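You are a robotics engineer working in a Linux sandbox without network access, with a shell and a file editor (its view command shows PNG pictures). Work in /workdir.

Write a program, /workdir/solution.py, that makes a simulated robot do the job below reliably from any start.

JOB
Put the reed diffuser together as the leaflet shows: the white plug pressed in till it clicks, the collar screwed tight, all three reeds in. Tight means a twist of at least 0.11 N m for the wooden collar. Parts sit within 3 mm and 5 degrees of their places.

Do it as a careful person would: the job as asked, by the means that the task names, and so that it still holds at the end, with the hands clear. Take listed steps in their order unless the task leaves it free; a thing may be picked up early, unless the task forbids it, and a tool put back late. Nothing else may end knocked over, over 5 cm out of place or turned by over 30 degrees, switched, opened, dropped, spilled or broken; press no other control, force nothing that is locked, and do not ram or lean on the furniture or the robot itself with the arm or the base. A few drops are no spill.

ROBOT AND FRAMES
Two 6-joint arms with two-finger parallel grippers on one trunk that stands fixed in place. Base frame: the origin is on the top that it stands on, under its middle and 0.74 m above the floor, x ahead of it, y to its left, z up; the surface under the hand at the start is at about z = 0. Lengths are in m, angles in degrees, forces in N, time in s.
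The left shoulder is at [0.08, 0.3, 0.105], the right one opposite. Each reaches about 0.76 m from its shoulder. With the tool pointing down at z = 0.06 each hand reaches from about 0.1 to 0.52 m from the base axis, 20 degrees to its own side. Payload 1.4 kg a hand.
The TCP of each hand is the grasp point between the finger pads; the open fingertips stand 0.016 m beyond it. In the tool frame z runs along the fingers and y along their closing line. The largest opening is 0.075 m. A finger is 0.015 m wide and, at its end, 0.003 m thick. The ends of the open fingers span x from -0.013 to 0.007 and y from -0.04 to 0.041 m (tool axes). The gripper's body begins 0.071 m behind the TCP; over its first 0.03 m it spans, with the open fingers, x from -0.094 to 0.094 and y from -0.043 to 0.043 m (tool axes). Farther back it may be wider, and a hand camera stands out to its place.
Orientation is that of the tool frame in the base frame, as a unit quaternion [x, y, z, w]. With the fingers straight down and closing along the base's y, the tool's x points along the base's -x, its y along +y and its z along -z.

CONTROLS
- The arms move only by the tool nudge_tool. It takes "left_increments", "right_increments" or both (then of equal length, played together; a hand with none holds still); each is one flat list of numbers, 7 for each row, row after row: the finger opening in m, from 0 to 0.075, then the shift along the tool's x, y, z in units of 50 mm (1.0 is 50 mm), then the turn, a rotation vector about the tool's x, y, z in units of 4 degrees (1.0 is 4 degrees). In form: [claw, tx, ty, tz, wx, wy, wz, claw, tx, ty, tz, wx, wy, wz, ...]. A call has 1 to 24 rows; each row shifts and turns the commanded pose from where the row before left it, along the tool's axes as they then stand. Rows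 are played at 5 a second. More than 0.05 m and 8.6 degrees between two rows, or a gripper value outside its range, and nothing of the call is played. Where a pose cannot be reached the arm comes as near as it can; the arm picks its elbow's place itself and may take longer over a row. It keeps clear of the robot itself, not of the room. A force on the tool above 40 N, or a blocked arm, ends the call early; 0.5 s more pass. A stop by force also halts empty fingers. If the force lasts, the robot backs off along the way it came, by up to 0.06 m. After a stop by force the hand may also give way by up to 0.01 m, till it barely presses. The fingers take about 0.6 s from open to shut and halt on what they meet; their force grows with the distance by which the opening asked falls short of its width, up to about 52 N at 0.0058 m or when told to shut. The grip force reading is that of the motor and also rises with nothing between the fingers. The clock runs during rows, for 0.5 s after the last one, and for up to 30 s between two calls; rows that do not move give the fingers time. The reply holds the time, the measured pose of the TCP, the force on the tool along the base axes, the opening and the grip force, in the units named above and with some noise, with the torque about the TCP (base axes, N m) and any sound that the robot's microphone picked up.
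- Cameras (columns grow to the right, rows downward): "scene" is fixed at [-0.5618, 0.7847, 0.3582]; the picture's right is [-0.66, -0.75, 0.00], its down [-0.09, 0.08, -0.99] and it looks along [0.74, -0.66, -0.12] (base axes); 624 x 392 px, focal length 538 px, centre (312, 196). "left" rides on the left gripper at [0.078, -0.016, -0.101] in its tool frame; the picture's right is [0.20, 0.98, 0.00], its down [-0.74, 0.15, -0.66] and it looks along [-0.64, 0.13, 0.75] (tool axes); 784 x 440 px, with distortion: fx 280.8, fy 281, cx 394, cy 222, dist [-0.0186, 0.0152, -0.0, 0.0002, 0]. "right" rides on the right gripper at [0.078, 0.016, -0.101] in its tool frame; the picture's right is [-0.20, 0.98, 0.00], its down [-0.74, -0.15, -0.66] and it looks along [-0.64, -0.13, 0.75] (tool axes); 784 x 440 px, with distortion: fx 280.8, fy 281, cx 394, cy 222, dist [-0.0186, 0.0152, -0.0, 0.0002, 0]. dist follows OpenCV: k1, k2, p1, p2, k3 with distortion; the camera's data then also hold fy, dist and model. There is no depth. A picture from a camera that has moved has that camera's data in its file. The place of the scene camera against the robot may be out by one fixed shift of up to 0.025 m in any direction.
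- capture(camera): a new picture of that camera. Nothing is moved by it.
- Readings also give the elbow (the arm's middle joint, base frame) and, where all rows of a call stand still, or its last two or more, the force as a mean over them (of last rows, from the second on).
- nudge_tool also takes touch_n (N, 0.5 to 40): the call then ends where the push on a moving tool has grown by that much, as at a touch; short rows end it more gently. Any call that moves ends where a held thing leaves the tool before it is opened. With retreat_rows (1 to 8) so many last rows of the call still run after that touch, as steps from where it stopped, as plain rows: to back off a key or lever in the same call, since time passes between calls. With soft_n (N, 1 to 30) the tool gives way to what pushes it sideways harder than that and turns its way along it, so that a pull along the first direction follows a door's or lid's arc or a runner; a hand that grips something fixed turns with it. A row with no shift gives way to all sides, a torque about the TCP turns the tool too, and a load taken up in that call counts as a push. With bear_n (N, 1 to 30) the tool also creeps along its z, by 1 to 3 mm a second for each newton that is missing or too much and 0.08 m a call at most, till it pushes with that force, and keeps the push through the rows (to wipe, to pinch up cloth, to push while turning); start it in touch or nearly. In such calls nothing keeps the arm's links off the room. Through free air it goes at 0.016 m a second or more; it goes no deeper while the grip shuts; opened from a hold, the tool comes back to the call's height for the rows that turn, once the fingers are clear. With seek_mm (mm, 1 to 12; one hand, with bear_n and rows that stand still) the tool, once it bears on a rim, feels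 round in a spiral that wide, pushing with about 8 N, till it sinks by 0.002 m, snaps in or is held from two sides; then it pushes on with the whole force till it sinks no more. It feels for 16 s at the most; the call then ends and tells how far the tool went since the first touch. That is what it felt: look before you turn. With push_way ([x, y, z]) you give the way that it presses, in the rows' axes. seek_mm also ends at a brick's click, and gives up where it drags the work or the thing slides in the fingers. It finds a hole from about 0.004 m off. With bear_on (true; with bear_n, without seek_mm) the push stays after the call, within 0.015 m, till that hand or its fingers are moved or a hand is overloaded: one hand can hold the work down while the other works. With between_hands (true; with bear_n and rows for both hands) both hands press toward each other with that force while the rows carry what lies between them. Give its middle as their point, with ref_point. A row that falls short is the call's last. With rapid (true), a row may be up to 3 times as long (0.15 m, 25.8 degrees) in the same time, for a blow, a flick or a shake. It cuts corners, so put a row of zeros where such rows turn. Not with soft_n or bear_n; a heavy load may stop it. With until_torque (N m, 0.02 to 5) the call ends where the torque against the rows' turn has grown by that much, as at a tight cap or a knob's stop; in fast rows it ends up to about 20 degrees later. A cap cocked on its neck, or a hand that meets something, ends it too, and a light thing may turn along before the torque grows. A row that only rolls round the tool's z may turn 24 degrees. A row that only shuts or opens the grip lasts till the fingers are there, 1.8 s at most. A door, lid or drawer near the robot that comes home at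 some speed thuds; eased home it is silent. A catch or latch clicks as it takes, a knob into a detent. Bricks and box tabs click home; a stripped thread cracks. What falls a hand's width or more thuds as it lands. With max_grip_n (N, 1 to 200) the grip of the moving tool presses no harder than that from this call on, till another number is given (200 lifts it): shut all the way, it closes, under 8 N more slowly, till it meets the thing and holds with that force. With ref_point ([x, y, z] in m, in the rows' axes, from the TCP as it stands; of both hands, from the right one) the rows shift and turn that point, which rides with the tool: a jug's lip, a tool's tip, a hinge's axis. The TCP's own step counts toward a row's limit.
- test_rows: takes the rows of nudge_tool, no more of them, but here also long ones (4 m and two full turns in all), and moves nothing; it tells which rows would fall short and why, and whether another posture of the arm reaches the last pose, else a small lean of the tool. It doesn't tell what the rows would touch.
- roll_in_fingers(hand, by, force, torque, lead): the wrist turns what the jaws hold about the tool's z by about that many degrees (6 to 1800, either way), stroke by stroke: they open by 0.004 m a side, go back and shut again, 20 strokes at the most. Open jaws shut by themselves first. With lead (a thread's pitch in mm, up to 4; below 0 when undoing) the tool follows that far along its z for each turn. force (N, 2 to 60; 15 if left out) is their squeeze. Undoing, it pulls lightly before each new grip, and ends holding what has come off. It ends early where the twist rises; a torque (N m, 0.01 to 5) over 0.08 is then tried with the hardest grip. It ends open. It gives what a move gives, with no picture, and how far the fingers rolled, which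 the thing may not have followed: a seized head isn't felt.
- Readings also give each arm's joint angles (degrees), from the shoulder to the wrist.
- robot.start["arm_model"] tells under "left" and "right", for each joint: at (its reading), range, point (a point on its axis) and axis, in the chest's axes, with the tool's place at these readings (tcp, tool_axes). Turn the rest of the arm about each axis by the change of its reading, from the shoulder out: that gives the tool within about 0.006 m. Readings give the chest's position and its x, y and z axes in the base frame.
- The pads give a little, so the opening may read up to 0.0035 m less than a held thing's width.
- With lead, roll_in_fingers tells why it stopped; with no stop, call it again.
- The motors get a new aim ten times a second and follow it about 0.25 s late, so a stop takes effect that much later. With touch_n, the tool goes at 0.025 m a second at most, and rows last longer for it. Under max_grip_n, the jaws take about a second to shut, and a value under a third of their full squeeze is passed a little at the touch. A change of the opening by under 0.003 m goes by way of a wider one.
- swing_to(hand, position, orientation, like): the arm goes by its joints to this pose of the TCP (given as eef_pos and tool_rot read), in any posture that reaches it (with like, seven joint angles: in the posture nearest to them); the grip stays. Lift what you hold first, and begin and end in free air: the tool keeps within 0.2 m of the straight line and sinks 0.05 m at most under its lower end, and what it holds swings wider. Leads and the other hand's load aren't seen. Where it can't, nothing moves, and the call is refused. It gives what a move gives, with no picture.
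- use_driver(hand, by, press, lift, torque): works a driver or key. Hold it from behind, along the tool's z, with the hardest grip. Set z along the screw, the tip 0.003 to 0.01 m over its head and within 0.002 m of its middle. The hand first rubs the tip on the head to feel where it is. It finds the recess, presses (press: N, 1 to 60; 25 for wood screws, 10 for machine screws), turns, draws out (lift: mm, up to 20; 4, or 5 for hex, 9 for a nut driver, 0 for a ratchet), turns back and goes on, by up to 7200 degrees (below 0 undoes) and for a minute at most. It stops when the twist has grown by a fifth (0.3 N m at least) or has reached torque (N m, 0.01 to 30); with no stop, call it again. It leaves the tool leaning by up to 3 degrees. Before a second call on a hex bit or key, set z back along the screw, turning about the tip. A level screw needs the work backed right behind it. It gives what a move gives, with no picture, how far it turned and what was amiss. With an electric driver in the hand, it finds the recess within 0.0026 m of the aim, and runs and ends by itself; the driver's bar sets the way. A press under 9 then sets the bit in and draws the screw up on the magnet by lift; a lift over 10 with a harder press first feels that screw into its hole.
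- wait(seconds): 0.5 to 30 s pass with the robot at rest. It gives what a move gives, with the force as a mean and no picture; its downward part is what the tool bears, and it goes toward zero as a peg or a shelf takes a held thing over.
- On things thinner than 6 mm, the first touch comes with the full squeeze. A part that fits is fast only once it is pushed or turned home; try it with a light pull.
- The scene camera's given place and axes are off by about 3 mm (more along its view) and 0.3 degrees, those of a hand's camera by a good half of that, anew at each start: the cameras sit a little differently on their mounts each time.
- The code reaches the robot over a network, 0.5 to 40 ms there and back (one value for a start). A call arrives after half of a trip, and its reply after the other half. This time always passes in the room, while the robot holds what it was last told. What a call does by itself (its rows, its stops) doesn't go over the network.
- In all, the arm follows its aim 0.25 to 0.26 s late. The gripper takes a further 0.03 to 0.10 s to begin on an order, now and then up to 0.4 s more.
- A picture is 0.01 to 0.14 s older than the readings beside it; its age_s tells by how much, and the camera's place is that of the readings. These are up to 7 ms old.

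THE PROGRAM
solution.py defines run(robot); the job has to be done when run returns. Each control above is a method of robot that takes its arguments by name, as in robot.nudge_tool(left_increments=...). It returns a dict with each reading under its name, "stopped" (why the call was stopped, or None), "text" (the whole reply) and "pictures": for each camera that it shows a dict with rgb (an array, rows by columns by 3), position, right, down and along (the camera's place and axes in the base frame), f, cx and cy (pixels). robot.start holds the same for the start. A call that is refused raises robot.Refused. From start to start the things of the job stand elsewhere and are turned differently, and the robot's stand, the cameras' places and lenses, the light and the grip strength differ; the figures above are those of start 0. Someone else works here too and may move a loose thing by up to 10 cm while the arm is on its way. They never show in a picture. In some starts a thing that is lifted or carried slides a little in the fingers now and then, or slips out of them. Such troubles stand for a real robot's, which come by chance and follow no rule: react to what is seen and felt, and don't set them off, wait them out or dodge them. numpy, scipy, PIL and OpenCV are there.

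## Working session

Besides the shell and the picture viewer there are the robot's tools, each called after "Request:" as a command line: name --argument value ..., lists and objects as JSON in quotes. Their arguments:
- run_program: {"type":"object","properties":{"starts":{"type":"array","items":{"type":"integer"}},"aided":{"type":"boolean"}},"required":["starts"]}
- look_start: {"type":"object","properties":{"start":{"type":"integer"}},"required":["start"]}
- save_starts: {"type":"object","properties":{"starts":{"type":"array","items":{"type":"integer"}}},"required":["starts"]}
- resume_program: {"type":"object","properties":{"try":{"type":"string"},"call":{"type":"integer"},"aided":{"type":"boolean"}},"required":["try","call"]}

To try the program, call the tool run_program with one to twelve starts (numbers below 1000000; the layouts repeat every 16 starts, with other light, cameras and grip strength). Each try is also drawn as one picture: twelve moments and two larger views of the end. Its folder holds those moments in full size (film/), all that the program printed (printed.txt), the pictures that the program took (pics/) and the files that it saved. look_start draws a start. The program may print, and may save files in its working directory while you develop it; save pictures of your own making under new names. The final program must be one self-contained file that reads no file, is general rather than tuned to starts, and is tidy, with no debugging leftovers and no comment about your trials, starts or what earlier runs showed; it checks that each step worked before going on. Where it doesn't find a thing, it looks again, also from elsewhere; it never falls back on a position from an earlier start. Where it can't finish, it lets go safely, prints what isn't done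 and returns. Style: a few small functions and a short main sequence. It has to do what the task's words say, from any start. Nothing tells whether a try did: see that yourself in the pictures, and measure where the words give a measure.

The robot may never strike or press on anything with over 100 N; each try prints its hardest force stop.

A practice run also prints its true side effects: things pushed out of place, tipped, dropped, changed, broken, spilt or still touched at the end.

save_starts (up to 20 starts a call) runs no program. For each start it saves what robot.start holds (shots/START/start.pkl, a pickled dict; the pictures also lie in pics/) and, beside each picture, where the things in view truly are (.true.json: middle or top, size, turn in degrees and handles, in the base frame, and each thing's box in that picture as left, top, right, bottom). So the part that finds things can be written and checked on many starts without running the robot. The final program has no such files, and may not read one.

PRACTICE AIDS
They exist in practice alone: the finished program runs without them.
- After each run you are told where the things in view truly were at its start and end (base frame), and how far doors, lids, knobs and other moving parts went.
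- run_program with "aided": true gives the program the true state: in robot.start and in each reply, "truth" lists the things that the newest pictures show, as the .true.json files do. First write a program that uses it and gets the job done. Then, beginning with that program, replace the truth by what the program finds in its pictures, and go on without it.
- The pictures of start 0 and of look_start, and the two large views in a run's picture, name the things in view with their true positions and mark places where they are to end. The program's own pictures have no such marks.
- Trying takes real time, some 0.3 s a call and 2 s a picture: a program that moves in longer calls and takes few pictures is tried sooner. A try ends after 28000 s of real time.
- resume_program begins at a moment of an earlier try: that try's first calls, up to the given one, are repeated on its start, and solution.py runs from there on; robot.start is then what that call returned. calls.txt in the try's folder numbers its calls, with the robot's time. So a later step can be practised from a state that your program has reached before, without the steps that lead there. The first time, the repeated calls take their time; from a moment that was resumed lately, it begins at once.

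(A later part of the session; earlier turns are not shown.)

View /tmp/scenes.png

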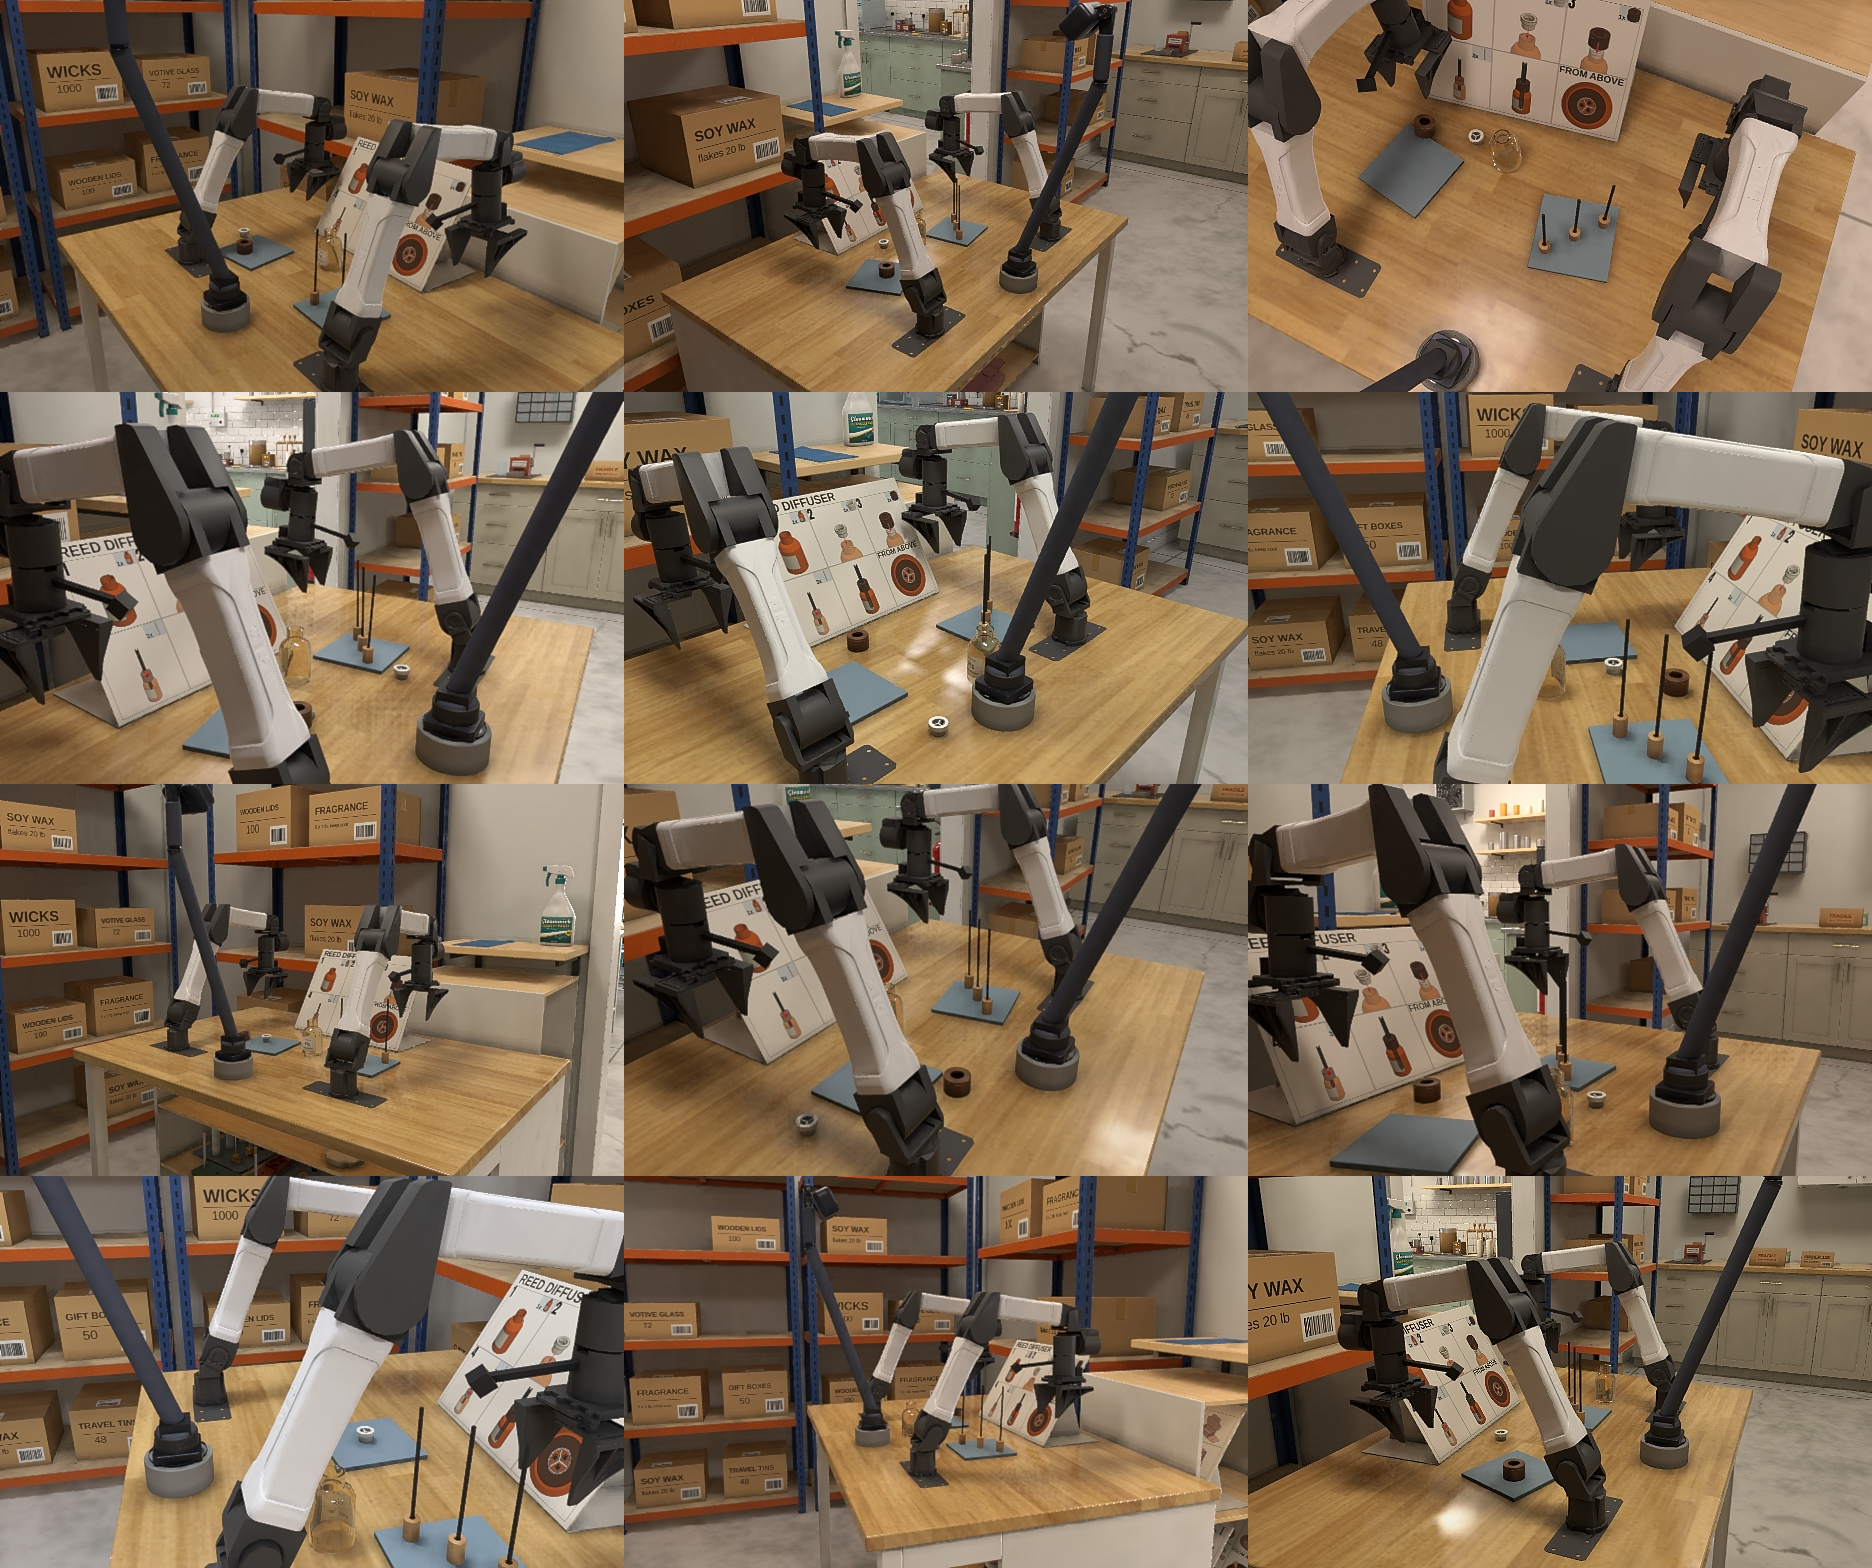

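```bash
mkdir -p /workdir/dev; cd /workdir; cat > dev/base.py <<'EOF'
import numpy as np, cv2, pickle, time
from scipy.spatial.transform import Rotation as Rot
np.set_printoptions(precision=4, suppress=True, linewidth=170)
DOWN = np.diag([-1.0, 1.0, -1.0])
def Rz(d): return Rot.from_euler('z', d, degrees=True).as_matrix()
def Ry(d): return Rot.from_euler('y', d, degrees=True).as_matrix()
def Rx(d): return Rot.from_euler('x', d, degrees=True).as_matrix()
LOG=[]
class Hand:
    def __init__(s, robot, side):
        s.robot, s.side = robot, side
        s.r = robot.start
        s.p, s.R = s.pose()
        s.claw = s.r[side+'_gripper_width']
    def pose(s):
        return np.array(s.r[s.side+'_eef_pos']), Rot.from_quat(s.r[s.side+'_tool_rot']).as_matrix()
    def rows(s, p, R, step=0.03, turn=7.0):
        rv = Rot.from_matrix(s.R.T @ R).as_rotvec()
        n = int(max(1, np.ceil(np.linalg.norm(p-s.p)/step), np.ceil(np.degrees(np.linalg.norm(rv))/turn)))
        out=[]; Rc=s.R
        for i in range(n):
            out.append([s.claw, *(Rc.T @ (p-s.p)/n/0.05), *(np.degrees(rv)/n/4)])
            Rc = Rc @ Rot.from_rotvec(rv/n).as_matrix()
        return out
    def go(s, p, R=None, step=0.03, turn=7.0, still=0, **kw):
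        p=np.array(p,float); R = s.R if R is None else R
        rows = s.rows(p,R,step,turn)+[[s.claw,0,0,0,0,0,0]]*still
        for i in range(0,len(rows),24):
            s.r = s.robot.nudge_tool(**{s.side+'_increments':[float(v) for r in rows[i:i+24] for v in r]}, **kw)
            if s.r['stopped']: print('STOPPED', s.r['stopped']); break
        s.p, s.R = p, R
        mp, mR = s.pose()
        print(s.side, 't',s.r['t'],'cmd', p, 'err mm', (mp-p)*1000, 'deg', np.degrees(Rot.from_matrix(mR@R.T).as_rotvec()).round(2), 'F', s.r[s.side+'_contact_force'], 'q', s.r[s.side+'_joint angles'], list(s.r.get('pictures',{})))
        return s.r
    def snap(s, cam=None, tag=''):
        r = s.robot.capture(camera=cam or s.side)
        LOG.append((tag, cam or s.side, r))
        return r
def dump(name='log.pkl'):
    pickle.dump(LOG, open(name,'wb'))
EOF
cat dev/base.py > solution.py; cat >> solution.py <<'EOF'
def run(robot):
    print(dir(robot))
    print(robot.start.get('truth'))
    L, R = Hand(robot,'left'), Hand(robot,'right')
    r=L.go(L.p+[0,0,0.15]); print(r['text']); print(r.keys())
    R.go(R.p+[0,0,0.15])
    r=R.snap(); print(r['text']); print(r.keys())
    L.go([0.25,0.3,0.28], DOWN); L.snap()
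    R.go([0.25,-0.25,0.28], DOWN); R.snap()
    L.go([0.28,0.0,0.25], Ry(-25)@DOWN); L.snap()
    L.snap('scene')
    L.go([0.25,0.1,0.28], Rz(-45)@Ry(20)@DOWN); L.snap()
    L.go([0.25,0.3,0.28], Rz(-45)@Ry(20)@DOWN); L.snap()
    R.go([0.25,-0.25,0.28], Rz(45)@Ry(20)@DOWN); R.snap()
    R.go([0.25,-0.041,0.13], Rz(45)@DOWN); R.snap()
    R.snap('left')
    dump()
EOF
```

```text
(no output)
```

Request:
run_program --starts '[0]' --aided true

```text
start 0: the program ran to its end; ended at 15 s after 19 calls; force stops 0; side effects: none; picture: runs/002_start0/film.png
truly, at the start (base frame, m): diffuser bottle middle [0.249, -0.041, 0.05], turned -148.0 degrees; diffuser reed middle [0.268, -0.198, 0.097], turned -70.0 degrees; diffuser reed middle [0.318, -0.233, 0.097], turned -70.0 degrees; diffuser reed middle [0.369, -0.267, 0.097], turned -70.0 degrees; neck plug middle [0.427, -0.069, 0.01], turned 149.0 degrees; wooden collar middle [0.424, 0.019, 0.015], turned 163.0 degrees; reed board middle [0.316, -0.232, 0.02], turned -70.0 degrees; collar board middle [0.29, 0.129, 0.005], turned -106.0 degrees; diffuser leaflet middle [0.575, -0.035, 0.133], turned -90.0 degrees
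truly, at the end (base frame, m): diffuser bottle middle [0.249, -0.041, 0.05], turned -148.0 degrees; diffuser reed middle [0.2, -0.192, 0.097], turned -101.0 degrees; diffuser reed middle [0.225, -0.245, 0.097], turned -101.0 degrees; diffuser reed middle [0.247, -0.301, 0.097], turned -97.0 degrees; neck plug middle [0.427, -0.069, 0.01], turned 149.0 degrees; wooden collar middle [0.424, 0.019, 0.015], turned 163.0 degrees; collar board middle [0.29, 0.129, 0.005], turned -106.0 degrees; diffuser leaflet middle [0.575, -0.035, 0.133], turned -90.0 degrees; reed board middle [0.226, -0.246, 0.02], turned -100.0 degrees
 87.8, 89.8, 0.4]
left_elbow: [0.1947, 0.2996, 0.3411]
left hand out of reach, approached as far as the arm can: row 2 (row 2: joint 4 at its end (1 is at the shoulder); short by 0.028 m and 0.0 degrees)
right_eef_pos: [0.3889, -0.2196, 0.1308]
right_tool_rot: [-0.001, 1.0, 0.001, 0.002]
right_contact_force: [0.3, 0.3, 0.5]
right_moment: [0.03, 0.01, -0.02]
right_gripper_width: 0.075
right_grip_force: 0.0
right_joint angles: [12.1, 24.6, 0.0, 73.2, 82.0, 89.9, 12.0]
right_elbow: [0.1868, -0.2736, 0.3457]
left joints allow a turn about the tool's z of: [120.0, -120.0]
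chest position: [0.0001, 0.0, 0.105]
chest axes: [[1.0, 0.0, 0.0], [0.0, 1.0, 0.0], [0.0, 0.0, 1.0]]
dict_keys(['stopped', 'text', 't', 'left_eef_pos', 'left_tool_rot', 'left_contact_force', 'left_moment', 'left_gripper_width', 'left_grip_force', 'left_joint angles', 'left_elbow', 'left hand out of reach, approached as far as the arm can', 'right_eef_pos', 'right_tool_rot', 'right_contact_force', 'right_moment', 'right_gripper_width', 'right_grip_force', 'right_joint angles', 'right_elbow', "left joints allow a turn about the tool's z of", 'chest position', 'chest axes', 'truth', 'pictures'])
right t 1.7 cmd [ 0.3889 -0.2196  0.2808] err mm [  -0.2   -0.6 -125.8] deg [ 0.11 -0.11 -0.11] F [-4.0, -1.1, -1.7] q [12.1, 25.3, 0.0, 66.6, 87.8, 89.9, 12.0] []
taken
dict_keys(['stopped', 'text', 'taken', 'truth', 'pictures'])
left t 3.3 cmd [0.25 0.3  0.28] err mm [   0.4    1.  -118.5] deg [-0.23 -0.23  0.23] F [3.5, -1.6, 1.6] q [-0.4, -7.9, 0.0, 103.5, 84.1, 89.8, -0.2] []
right t 4.8 cmd [ 0.25 -0.25  0.28] err mm [   1.5    0.3 -126. ] deg [ 0.23 -0.46  0.23] F [2.6, 0.6, 3.1] q [12.0, -6.9, 0.0, 104.5, 82.0, 89.9, 11.8] []
left t 7.6 cmd [0.28 0.   0.25] err mm [  -1.1    0.2 -118.3] deg [0.   0.18 0.  ] F [-1.2, 5.0, -1.9] q [57.7, 14.2, 0.0, 86.9, 65.0, 110.7, 55.2] []
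left t 9.3 cmd [0.25 0.1  0.28] err mm [  11.4  -40.3 -130.9] deg [ -7.33 -17.84  17.41] F [-2.2, 1.5, -0.9] q [48.9, 21.6, 0.0, 73.7, 87.7, 93.7, 22.4] []
left t 11.3 cmd [0.25 0.3  0.28] err mm [ -43.9  -50.7 -166.4] deg [ -7.2  -17.52  17.43] F [2.4, -1.8, 1.4] q [24.4, -15.0, 0.0, 120.5, 75.9, 94.4, -2.0] []
right t 12.6 cmd [ 0.25 -0.25  0.28] err mm [  -1.     0.2 -127.8] deg [  4.82 -11.26 -25.42] F [0.1, 0.2, 0.7] q [17.1, 0.1, 0.0, 100.3, 87.6, 92.1, -1.9] []
right t 15.0 cmd [ 0.25  -0.041  0.13 ] err mm [115.5 -14.8 -98.1] deg [  4.69 -10.71 -25.12] F [-0.9, -0.6, -0.5] q [38.9, 28.2, 0.0, 89.7, 51.8, 95.4, 18.6] []
```

View /workdir/runs/002_start0/film.png

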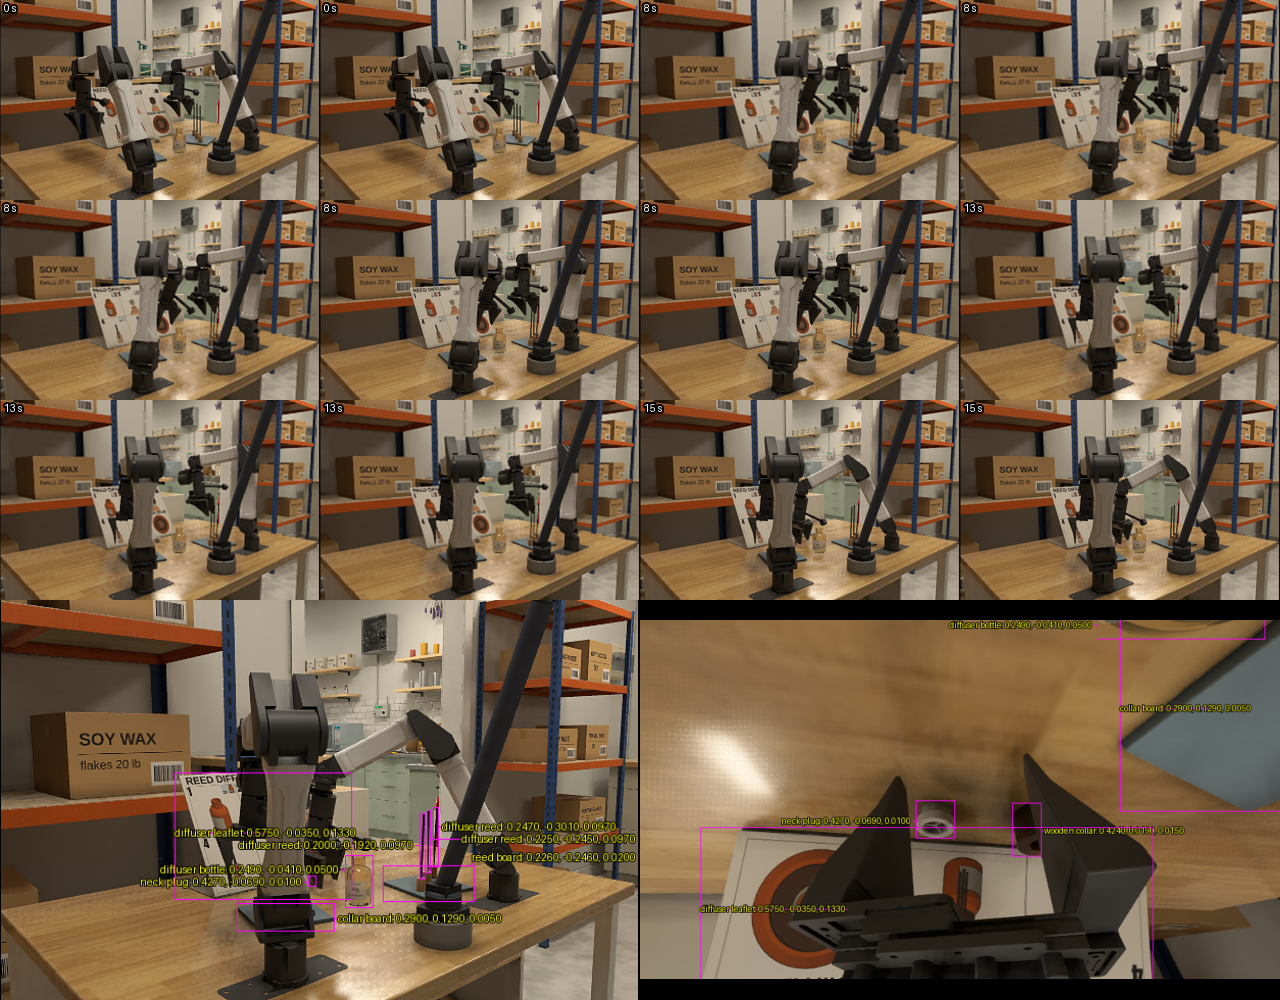

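```bash
cd /workdir; ls -R runs/002_start0 | head -70; cut -c1-200 runs/002_start0/calls.txt; head -c 1500 runs/002_start0/printed.txt; python3 -c "
import pickle
for tag,cam,r in pickle.load(open('runs/002_start0/log.pkl','rb')):
    print(cam,r['taken'],[(t['centre'],t['yaw']) for t in r['truth'] if t['name']=='reed board'], list(r['pictures']))
"
```

```text
runs/002_start0:
calls.txt
film
film.png
log.pkl
pics
printed.txt
solution.py

runs/002_start0/film:
00_0s.png
01_0s.png
02_8s.png
03_8s.png
04_8s.png
05_8s.png
06_8s.png
07_13s.png
08_13s.png
09_13s.png
10_15s.png
11_15s.png

runs/002_start0/pics:
000_left.json
000_left.png
000_right.json
000_right.png
000_scene.json
000_scene.png
003_right.json
003_right.png
005_left.json
005_left.png
007_right.json
007_right.png
010_left.json
010_left.png
011_scene.json
011_scene.png
013_left.json
013_left.png
015_left.json
015_left.png
018_right.json
018_right.png
020_right.json
020_right.png
021_left.json
021_left.png
1 1.0 s nudge_tool
2 1.7 s nudge_tool
3 1.8 s capture
4 3.3 s nudge_tool
5 3.3 s capture
6 4.8 s nudge_tool
7 4.8 s capture
8 7.6 s nudge_tool
9 7.6 s capture
10 7.6 s capture
11 9.3 s nudge_tool
12 9.3 s capture
13 11.3 s nudge_tool
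14 11.3 s capture
15 12.6 s nudge_tool
16 12.6 s capture
17 15.0 s nudge_tool
18 15.0 s capture
19 15.0 s capture
['Refused', '__class__', '__delattr__', '__dict__', '__dir__', '__doc__', '__eq__', '__firstlineno__', '__format__', '__ge__', '__getattr__', '__getattribute__', '__getstate__', '__gt__', '__hash__', '__init__', '__init_subclass__', '__le__', '__lt__', '__module__', '__ne__', '__new__', '__reduce__', '__reduce_ex__', '__repr__', '__setattr__', '__sizeof__', '__static_attributes__', '__str__', '__subclasshook__', '__weakref__', '_answer', '_n', 'start']
[{'name': 'diffuser bottle', 'centre': [0.249, -0.041, 0.05], 'size': [0.058, 0.058, 0.1], 'yaw': -148.0, 'tilt': 0, 'foot_top_z': [0.0, 0.1]}, {'name': 'diffuser reed', 'centre': [0.268, -0.198, 0.097], 'size': [0.005, 0.005, 0.175], 'yaw': -70.0, 'tilt': 1, 'foot_top_z': [0.009, 0.184]}, {'name': 'diffuser reed', 'centre': [0.318, -0.233, 0.097], 'size': [0.005, 0.005, 0.175], 'yaw': -70.0, 'tilt': 1, 'foot_top_z': [0.009, 0.184]}, {'name': 'diffuser reed', 'centre': [0.369, -0.267, 0.097], 'size': [0.005, 0.005, 0.175], 'yaw': -70.0, 'tilt': 1, 'foot_top_z': [0.009, 0.184]}, {'name': 'neck plug', 'centre': [0.427, -0.069, 0.01], 'size': [0.03, 0.03, 0.02], 'yaw': 149.0, 'tilt': 0, 'foot_top_z': [0.0, 0.02]}, {'name': 'wooden collar', 'centre': [0.424, 0.019, 0.015], 'size': [0.043, 0.043, 0.029], 'yaw': 163.0, 'tilt': 0, 'foot_top_z': [0.0, 0.029]}, {'name': 'reed board', 'centre': [0.316, -0.232, 0.02], 'size': [0.15, 0.15, 0.039], 'yaw': -70.0, 'tilt': 0, 'foot_top_z': [0.0, 0.039]}, {'name': 'collar board', 'centre': [0.2right  [([0.316, -0.232, 0.02], -70.0)] ['right']
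left  [([0.316, -0.232, 0.02], -70.0)] ['left']
right  [([0.226, -0.246, 0.02], -100.0)] ['right']
left  [([0.226, -0.246, 0.02], -100.0)] ['left']
scene  [([0.226, -0.246, 0.02], -100.0)] ['scene']
left  [([0.226, -0.246, 0.02], -100.0)] ['left']
left  [([0.226, -0.246, 0.02], -100.0)] ['left']
right  [([0.226, -0.246, 0.02], -100.0)] ['right']
right  [([0.226, -0.246, 0.02], -100.0)] ['right']
left  [([0.226, -0.246, 0.02], -100.0)] ['left']
```

```bash
cd /workdir; python3 -c "
from PIL import Image
W=Image.new('RGB',(784*2,440*3))
for i,n in enumerate(['010_left','013_left','015_left','018_right','007_right','021_left']):
    W.paste(Image.open(f'runs/002_start0/pics/{n}.png').rotate(180),(784*(i%2),440*(i//2)))
W.save('/tmp/a.png')
"
```

```text
(no output)
```

View /tmp/a.png

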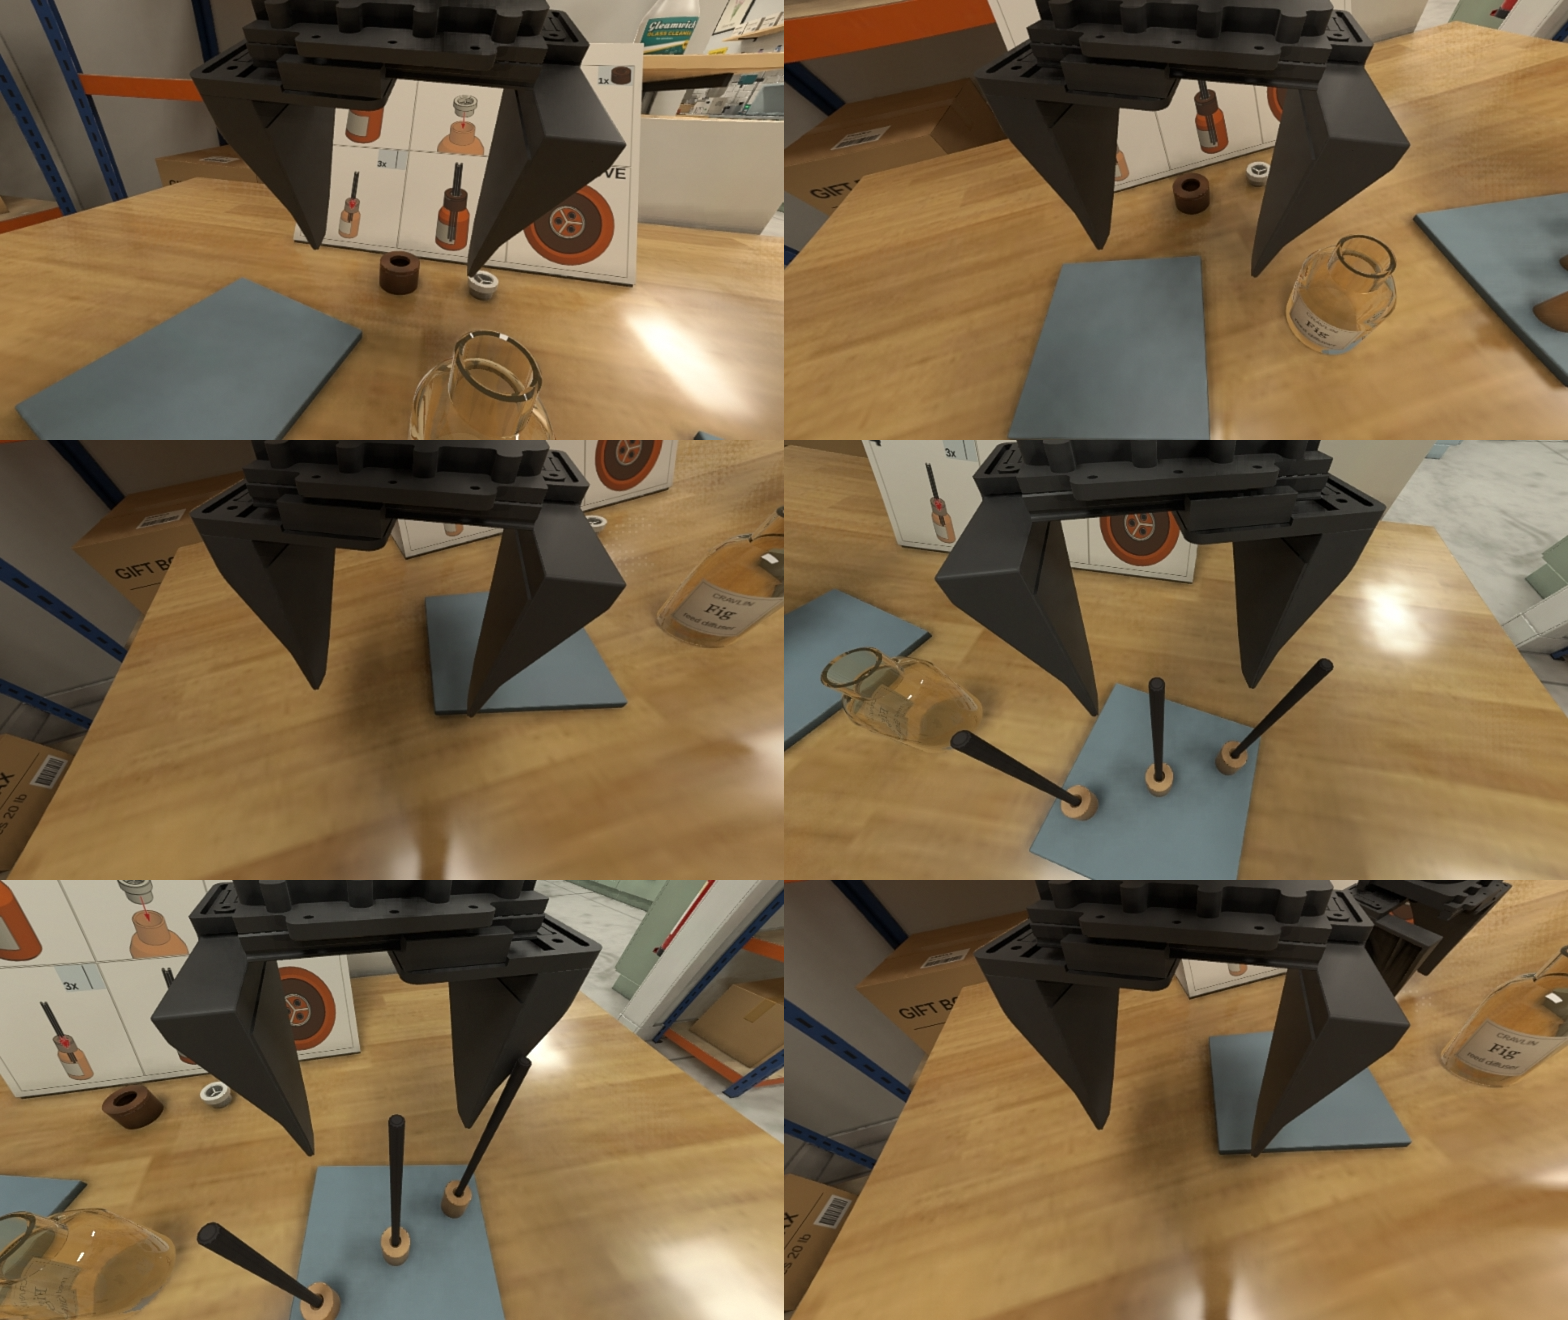

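```bash
cd /workdir; cat > dev/kin.py <<'EOF'
import numpy as np, cv2, pickle, time
from scipy.spatial.transform import Rotation as Rot
np.set_printoptions(precision=4, suppress=True, linewidth=170)
def rot(axis, deg):
    c, s = np.cos(np.radians(deg)), np.sin(np.radians(deg))
    return np.array({'x': [[1,0,0],[0,c,-s],[0,s,c]], 'y': [[c,0,s],[0,1,0],[-s,0,c]], 'z': [[c,-s,0],[s,c,0],[0,0,1]]}[axis], float)
DOWN = rot('y',180)
SIGN={'left':-1,'right':1}
UPPER, FORE, CRANK, WRIST = 0.264, 0.2523, 13.76, 0.0738
TOOL=np.array([0.0435,0,0.1666])
LO=np.array([-148,-88,2,-88,2,-118.]); HI=np.array([173,118,175,88,178,118.])
def chain(side,q):
    s=SIGN[side]; Y=rot('z',s*q[0])
    sh=np.array([0.06,-0.3*s,0.105])+Y@[0.02,0,0]
    el=sh+Y@rot('y',q[1])@[0,0,UPPER]
    w4=el+Y@rot('y',q[1]+q[2]-CRANK)@[0,0,FORE]
    P=Y@rot('y',q[1]+q[2]+q[3])
    w=w4+P@[0,0,WRIST]
    R=P@rot('x',s*(q[4]-90))@rot('z',s*q[5])
    return sh,el,w4,w,w+R@TOOL,R
def fk(side,q): return chain(side,q)[4:]
def ik(side,p,R):
    s=SIGN[side]; w=p-R@TOOL-[0.06,-0.3*s,0.105]
    a=np.degrees(np.arctan2(w[1],w[0])); Q=rot('z',-a)@R
    P=np.degrees(np.arctan2(Q[0,2],Q[2,2]))%360
    b=-np.degrees(np.arcsin(np.clip(Q[1,2],-1,1)))
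    M=rot('x',-b)@rot('y',-P)@Q; c=np.degrees(np.arctan2(M[1,0],M[0,0]))
    r=np.hypot(w[0],w[1])-0.02-WRIST*np.sin(np.radians(P)); z=w[2]-WRIST*np.cos(np.radians(P))
    k=(r*r+z*z-UPPER**2-FORE**2)/(2*UPPER*FORE)
    if abs(k)>=1: return None
    e=np.arccos(k); q2=np.degrees(np.arctan2(r,z)-np.arctan2(FORE*np.sin(e),UPPER+FORE*k)); q3=np.degrees(e)+CRANK
    return np.array([s*a,q2,q3,P-q2-q3,90+s*b,s*c])
def margin(q): return -99 if q is None else min((q-LO).min(),(HI-q).min())
def joints(r,side): return np.delete(np.array(r[side+'_joint angles']),2)
EOF
cat > /tmp/t.py <<'EOF'
import sys; sys.path.insert(0,'/workdir/dev')
from kin import *
for s in range(0,16,3):
    st=pickle.load(open(f'/workdir/shots/{s}/start.pkl','rb'))
    for side in SIGN:
        m=st['arm_model'][side]; q=np.delete(m['at'],2); p,R=fk(side,q)
        pic=st['pictures'][side]; Rm=np.array(m['tool_axes']).T
        C=np.array([pic['right'],pic['down'],pic['along']]).T
        print(s,side,(p-np.array(m['tcp'])-[0,0,.105])*1000,(np.degrees(Rot.from_matrix(R.T@Rm).as_rotvec())),np.abs(ik(side,p,R)-q).max().round(3),'cam',R.T@(pic['position']-p),Rot.from_matrix(R.T@C).as_rotvec(degrees=True).round(2),pic['f'],pic['fy'],pic['cx'],pic['cy'],pic['dist'],pic['rgb'].shape)
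EOF
python3 /tmp/t.py; pip list 2>/dev/null | head -50
```

```text
0 left [ 0.5259  0.0433 -0.164 ] [-0.0007 -0.0028 -0.0007] 0.0 cam [ 0.0779 -0.016  -0.1017] [-34.3  -27.96  74.66] 280.8 281.0 394.0 222.0 [-0.0186  0.0152 -0.      0.0002  0.    ] (440, 784, 3)
0 right [ 0.6135  0.0081 -0.1245] [-0.002   0.0061 -0.0058] 0.0 cam [ 0.0779  0.016  -0.1025] [-29.46 -36.25  96.79] 280.8 281.0 394.0 222.0 [-0.0186  0.0152 -0.      0.0002  0.    ] (440, 784, 3)
3 left [ 0.5417 -0.0526 -0.182 ] [-0.0003 -0.0065 -0.0089] 0.0 cam [ 0.0784 -0.016  -0.1017] [-34.29 -28.04  74.6 ] 280.8 281.0 394.0 222.0 [-0.0186  0.0152 -0.      0.0002  0.    ] (440, 784, 3)
3 right [ 0.564   0.0528 -0.0884] [ 0.0055  0.0034 -0.0057] 0.0 cam [ 0.078   0.0162 -0.1023] [-29.46 -36.35  96.72] 280.8 281.0 394.0 222.0 [-0.0186  0.0152 -0.      0.0002  0.    ] (440, 784, 3)
6 left [ 0.64    0.0545 -0.1557] [ 0.0017  0.0058 -0.0014] 0.0 cam [ 0.0779 -0.0158 -0.1017] [-34.47 -27.98  74.71] 280.8 281.0 394.0 222.0 [-0.0186  0.0152 -0.      0.0002  0.    ] (440, 784, 3)
6 right [ 0.6182 -0.0311 -0.1351] [0.0026 0.0015 0.006 ] 0.0 cam [ 0.0781  0.016  -0.1023] [-29.65 -36.25  96.84] 280.8 281.0 394.0 222.0 [-0.0186  0.0152 -0.      0.0002  0.    ] (440, 784, 3)
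9 left [ 0.604   0.016  -0.1288] [0.0032 0.0036 0.0026] 0.0 cam [ 0.0784 -0.0165 -0.1013] [-34.27 -27.96  74.64] 280.8 281.0 394.0 222.0 [-0.0186  0.0152 -0.      0.0002  0.    ] (440, 784, 3)
9 right [ 0.558   0.0232 -0.1086] [ 0.0019  0.0033 -0.0004] 0.0 cam [ 0.0785  0.0162 -0.1023] [-29.46 -36.27  96.75] 280.8 281.0 394.0 222.0 [-0.0186  0.0152 -0.      0.0002  0.    ] (440, 784, 3)
12 left [ 0.514   0.009  -0.1326] [-0.0012  0.0044 -0.0018] 0.0 cam [ 0.0781 -0.0163 -0.1015] [-34.32 -27.98  74.67] 280.8 281.0 394.0 222.0 [-0.0186  0.0152 -0.      0.0002  0.    ] (440, 784, 3)
12 right [ 0.5308  0.0293 -0.2122] [-0.0024 -0.0057  0.002 ] 0.0 cam [ 0.0783  0.0159 -0.1023] [-29.5 -36.3  96.8] 280.8 281.0 394.0 222.0 [-0.0186  0.0152 -0.      0.0002  0.    ] (440, 784, 3)
15 left [ 0.5964  0.0175 -0.1381] [ 0.0043  0.0008 -0.0009] 0.0 cam [ 0.0785 -0.0164 -0.1017] [-34.35 -27.92  74.62] 280.8 281.0 394.0 222.0 [-0.0186  0.0152 -0.      0.0002  0.    ] (440, 784, 3)
15 right [ 0.524   0.0196 -0.1068] [-0.0032  0.0033  0.0077] 0.0 cam [ 0.0784  0.0161 -0.1024] [-29.5  -36.19  96.77] 280.8 281.0 394.0 222.0 [-0.0186  0.0152 -0.      0.0002  0.    ] (440, 784, 3)
```

```bash
cd /workdir; sed -i 's/TOOL=np.array(\[0.0435,0,0.1666\])/TOOL=np.array([0.04407,0,0.16647])/' dev/kin.py; cat > dev/base.py <<'EOF'
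LOG=[]
def hull(side,q):
    sh,el,w4,w,p,R=chain(side,q)
    pts=[[x,y,0.016] for x in(-.013,.007) for y in(-.04,.04)]+[[x,y,z] for x in(-.094,.007) for y in(-.043,.043) for z in(-.071,-.1)]+[[x,y,z] for x in(.06,.1) for y in(-.035,.035) for z in(-.08,-.125)]
    return np.vstack([p+np.array(pts)@R.T]+[c+d*0.045*e for c in(w4,w) for e in np.eye(3) for d in(-1,1)])
class Hand:
    def __init__(s, robot, side):
        s.robot, s.side = robot, side
        s.r = robot.start
        s.p, s.R = s.pose()
        s.claw = s.r[side+'_gripper_width']
    def pose(s):
        return np.array(s.r[s.side+'_eef_pos']), Rot.from_quat(s.r[s.side+'_tool_rot']).as_matrix()
    def play(s, poses, still=0, quiet=False, **kw):
        rows=[]
        for p,R in poses:
            rows.append([s.claw,*(s.R.T@(p-s.p)/0.05),*(Rot.from_matrix(s.R.T@R).as_rotvec(degrees=True)/4)]); s.p,s.R=p,R
        rows+=[[s.claw,0,0,0,0,0,0]]*still
        for i in range(0,len(rows),24):
            s.r = s.robot.nudge_tool(**{s.side+'_increments':[float(v) for r in rows[i:i+24] for v in r]}, **kw)
            odd=[k for k in s.r if 'reach' in k or 'sound' in k]
            if s.r['stopped'] or odd: print('STOPPED', s.r['stopped'],[(k,s.r[k]) for k in odd]); break
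        mp, mR = s.pose()
        if not quiet: print(s.side, 't',s.r['t'],'cmd', s.p, 'err mm', ((mp-s.p)*1000).round(1), 'deg', Rot.from_matrix(mR@s.R.T).as_rotvec(degrees=True).round(2), 'F', s.r[s.side+'_contact_force'], 'q', joints(s.r,s.side),'w',s.r[s.side+'_gripper_width'])
        return s.r
    def go(s, p, R=None, step=0.03, turn=7.0, **kw):
        p=np.array(p,float); R = s.R if R is None else R
        rv = Rot.from_matrix(s.R.T @ R).as_rotvec()
        n = int(max(1, np.ceil(np.linalg.norm(p-s.p)/step), np.ceil(np.degrees(np.linalg.norm(rv))/turn)))
        poses=[(s.p+(p-s.p)*f, s.R@Rot.from_rotvec(rv*f).as_matrix()) for f in np.arange(1,n+1)/n]
        assert min(margin(ik(s.side,*x)) for x in poses)>0, ('unreachable',[ik(s.side,*x) for x in poses])
        return s.play(poses,**kw)
    def goq(s,q,**kw):
        q=np.array(q,float); q0=ik(s.side,s.p,s.R)
        for n in range(1,200):
            poses=[fk(s.side,q0+(q-q0)*f) for f in np.arange(n+1)/n]
            if all(np.linalg.norm(a[0]-b[0])<0.04 and Rot.from_matrix(a[1].T@b[1]).magnitude()<np.radians(8) for a,b in zip(poses,poses[1:])): break
        return s.play(poses[1:],**kw)
    def snap(s, cam=None, tag=''):
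        w = s.robot.wait(seconds=0.5)
        r = s.robot.capture(camera=cam or s.side)
        LOG.append((tag, cam or s.side, r, w))
        return r
def dump(name='log.pkl'):
    pickle.dump(LOG, open(name,'wb'))
def rise(h):
    h.go(h.p+[0,0,0.03], rot('y',-8)@DOWN)
    h.go([h.p[0]-0.01,h.p[1],0.27], rot('y',-35)@DOWN)
PARK=np.array([-10,-25,85,80,90,0.])
EOF
cat dev/kin.py dev/base.py > solution.py; cat >> solution.py <<'EOF'
def safe(side,q):
    h=hull(side,q)
    return h[:,2].min()>0.2 and h[:,0].max()<0.45 and h[:,0].min()>0.1 and (h[:,1]*-SIGN[side]).min()>-0.1
def run(robot):
    L, R = Hand(robot,'left'), Hand(robot,'right')
    rng=np.random.default_rng(1)
    for h in (L,R):
        h.snap(); rise(h); h.snap(); h.goq(PARK); h.snap()
    for h in (L,R):
        n=0
        while n<18:
            q=np.array([rng.uniform(-10,75),rng.uniform(-25,35),rng.uniform(35,110),rng.uniform(40,85),rng.uniform(55,125),rng.uniform(-100,100)])
            p,Rr=fk(h.side,q); look=Rr@[-.64,0,.77]
            if look[2]>-0.4: continue
            aim=p+look*p[2]/-look[2]
            if not(0.1<aim[0]<0.6 and abs(aim[1])<0.35): continue
            q0=ik(h.side,h.p,h.R)
            if all(safe(h.side,q0+(q-q0)*f) for f in np.linspace(0.1,1,10)):
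                h.goq(q); h.snap(); n+=1
        h.goq(PARK); h.snap()
    dump()
EOF
python3 -c "
exec(open('solution.py').read())
print(fk('left',PARK)[0], hull('left',PARK).min(0), hull('left',PARK).max(0))"
```

```text
[0.2681 0.3367 0.3064] [0.1043 0.2707 0.2896] [0.3016 0.3836 0.5638]
```

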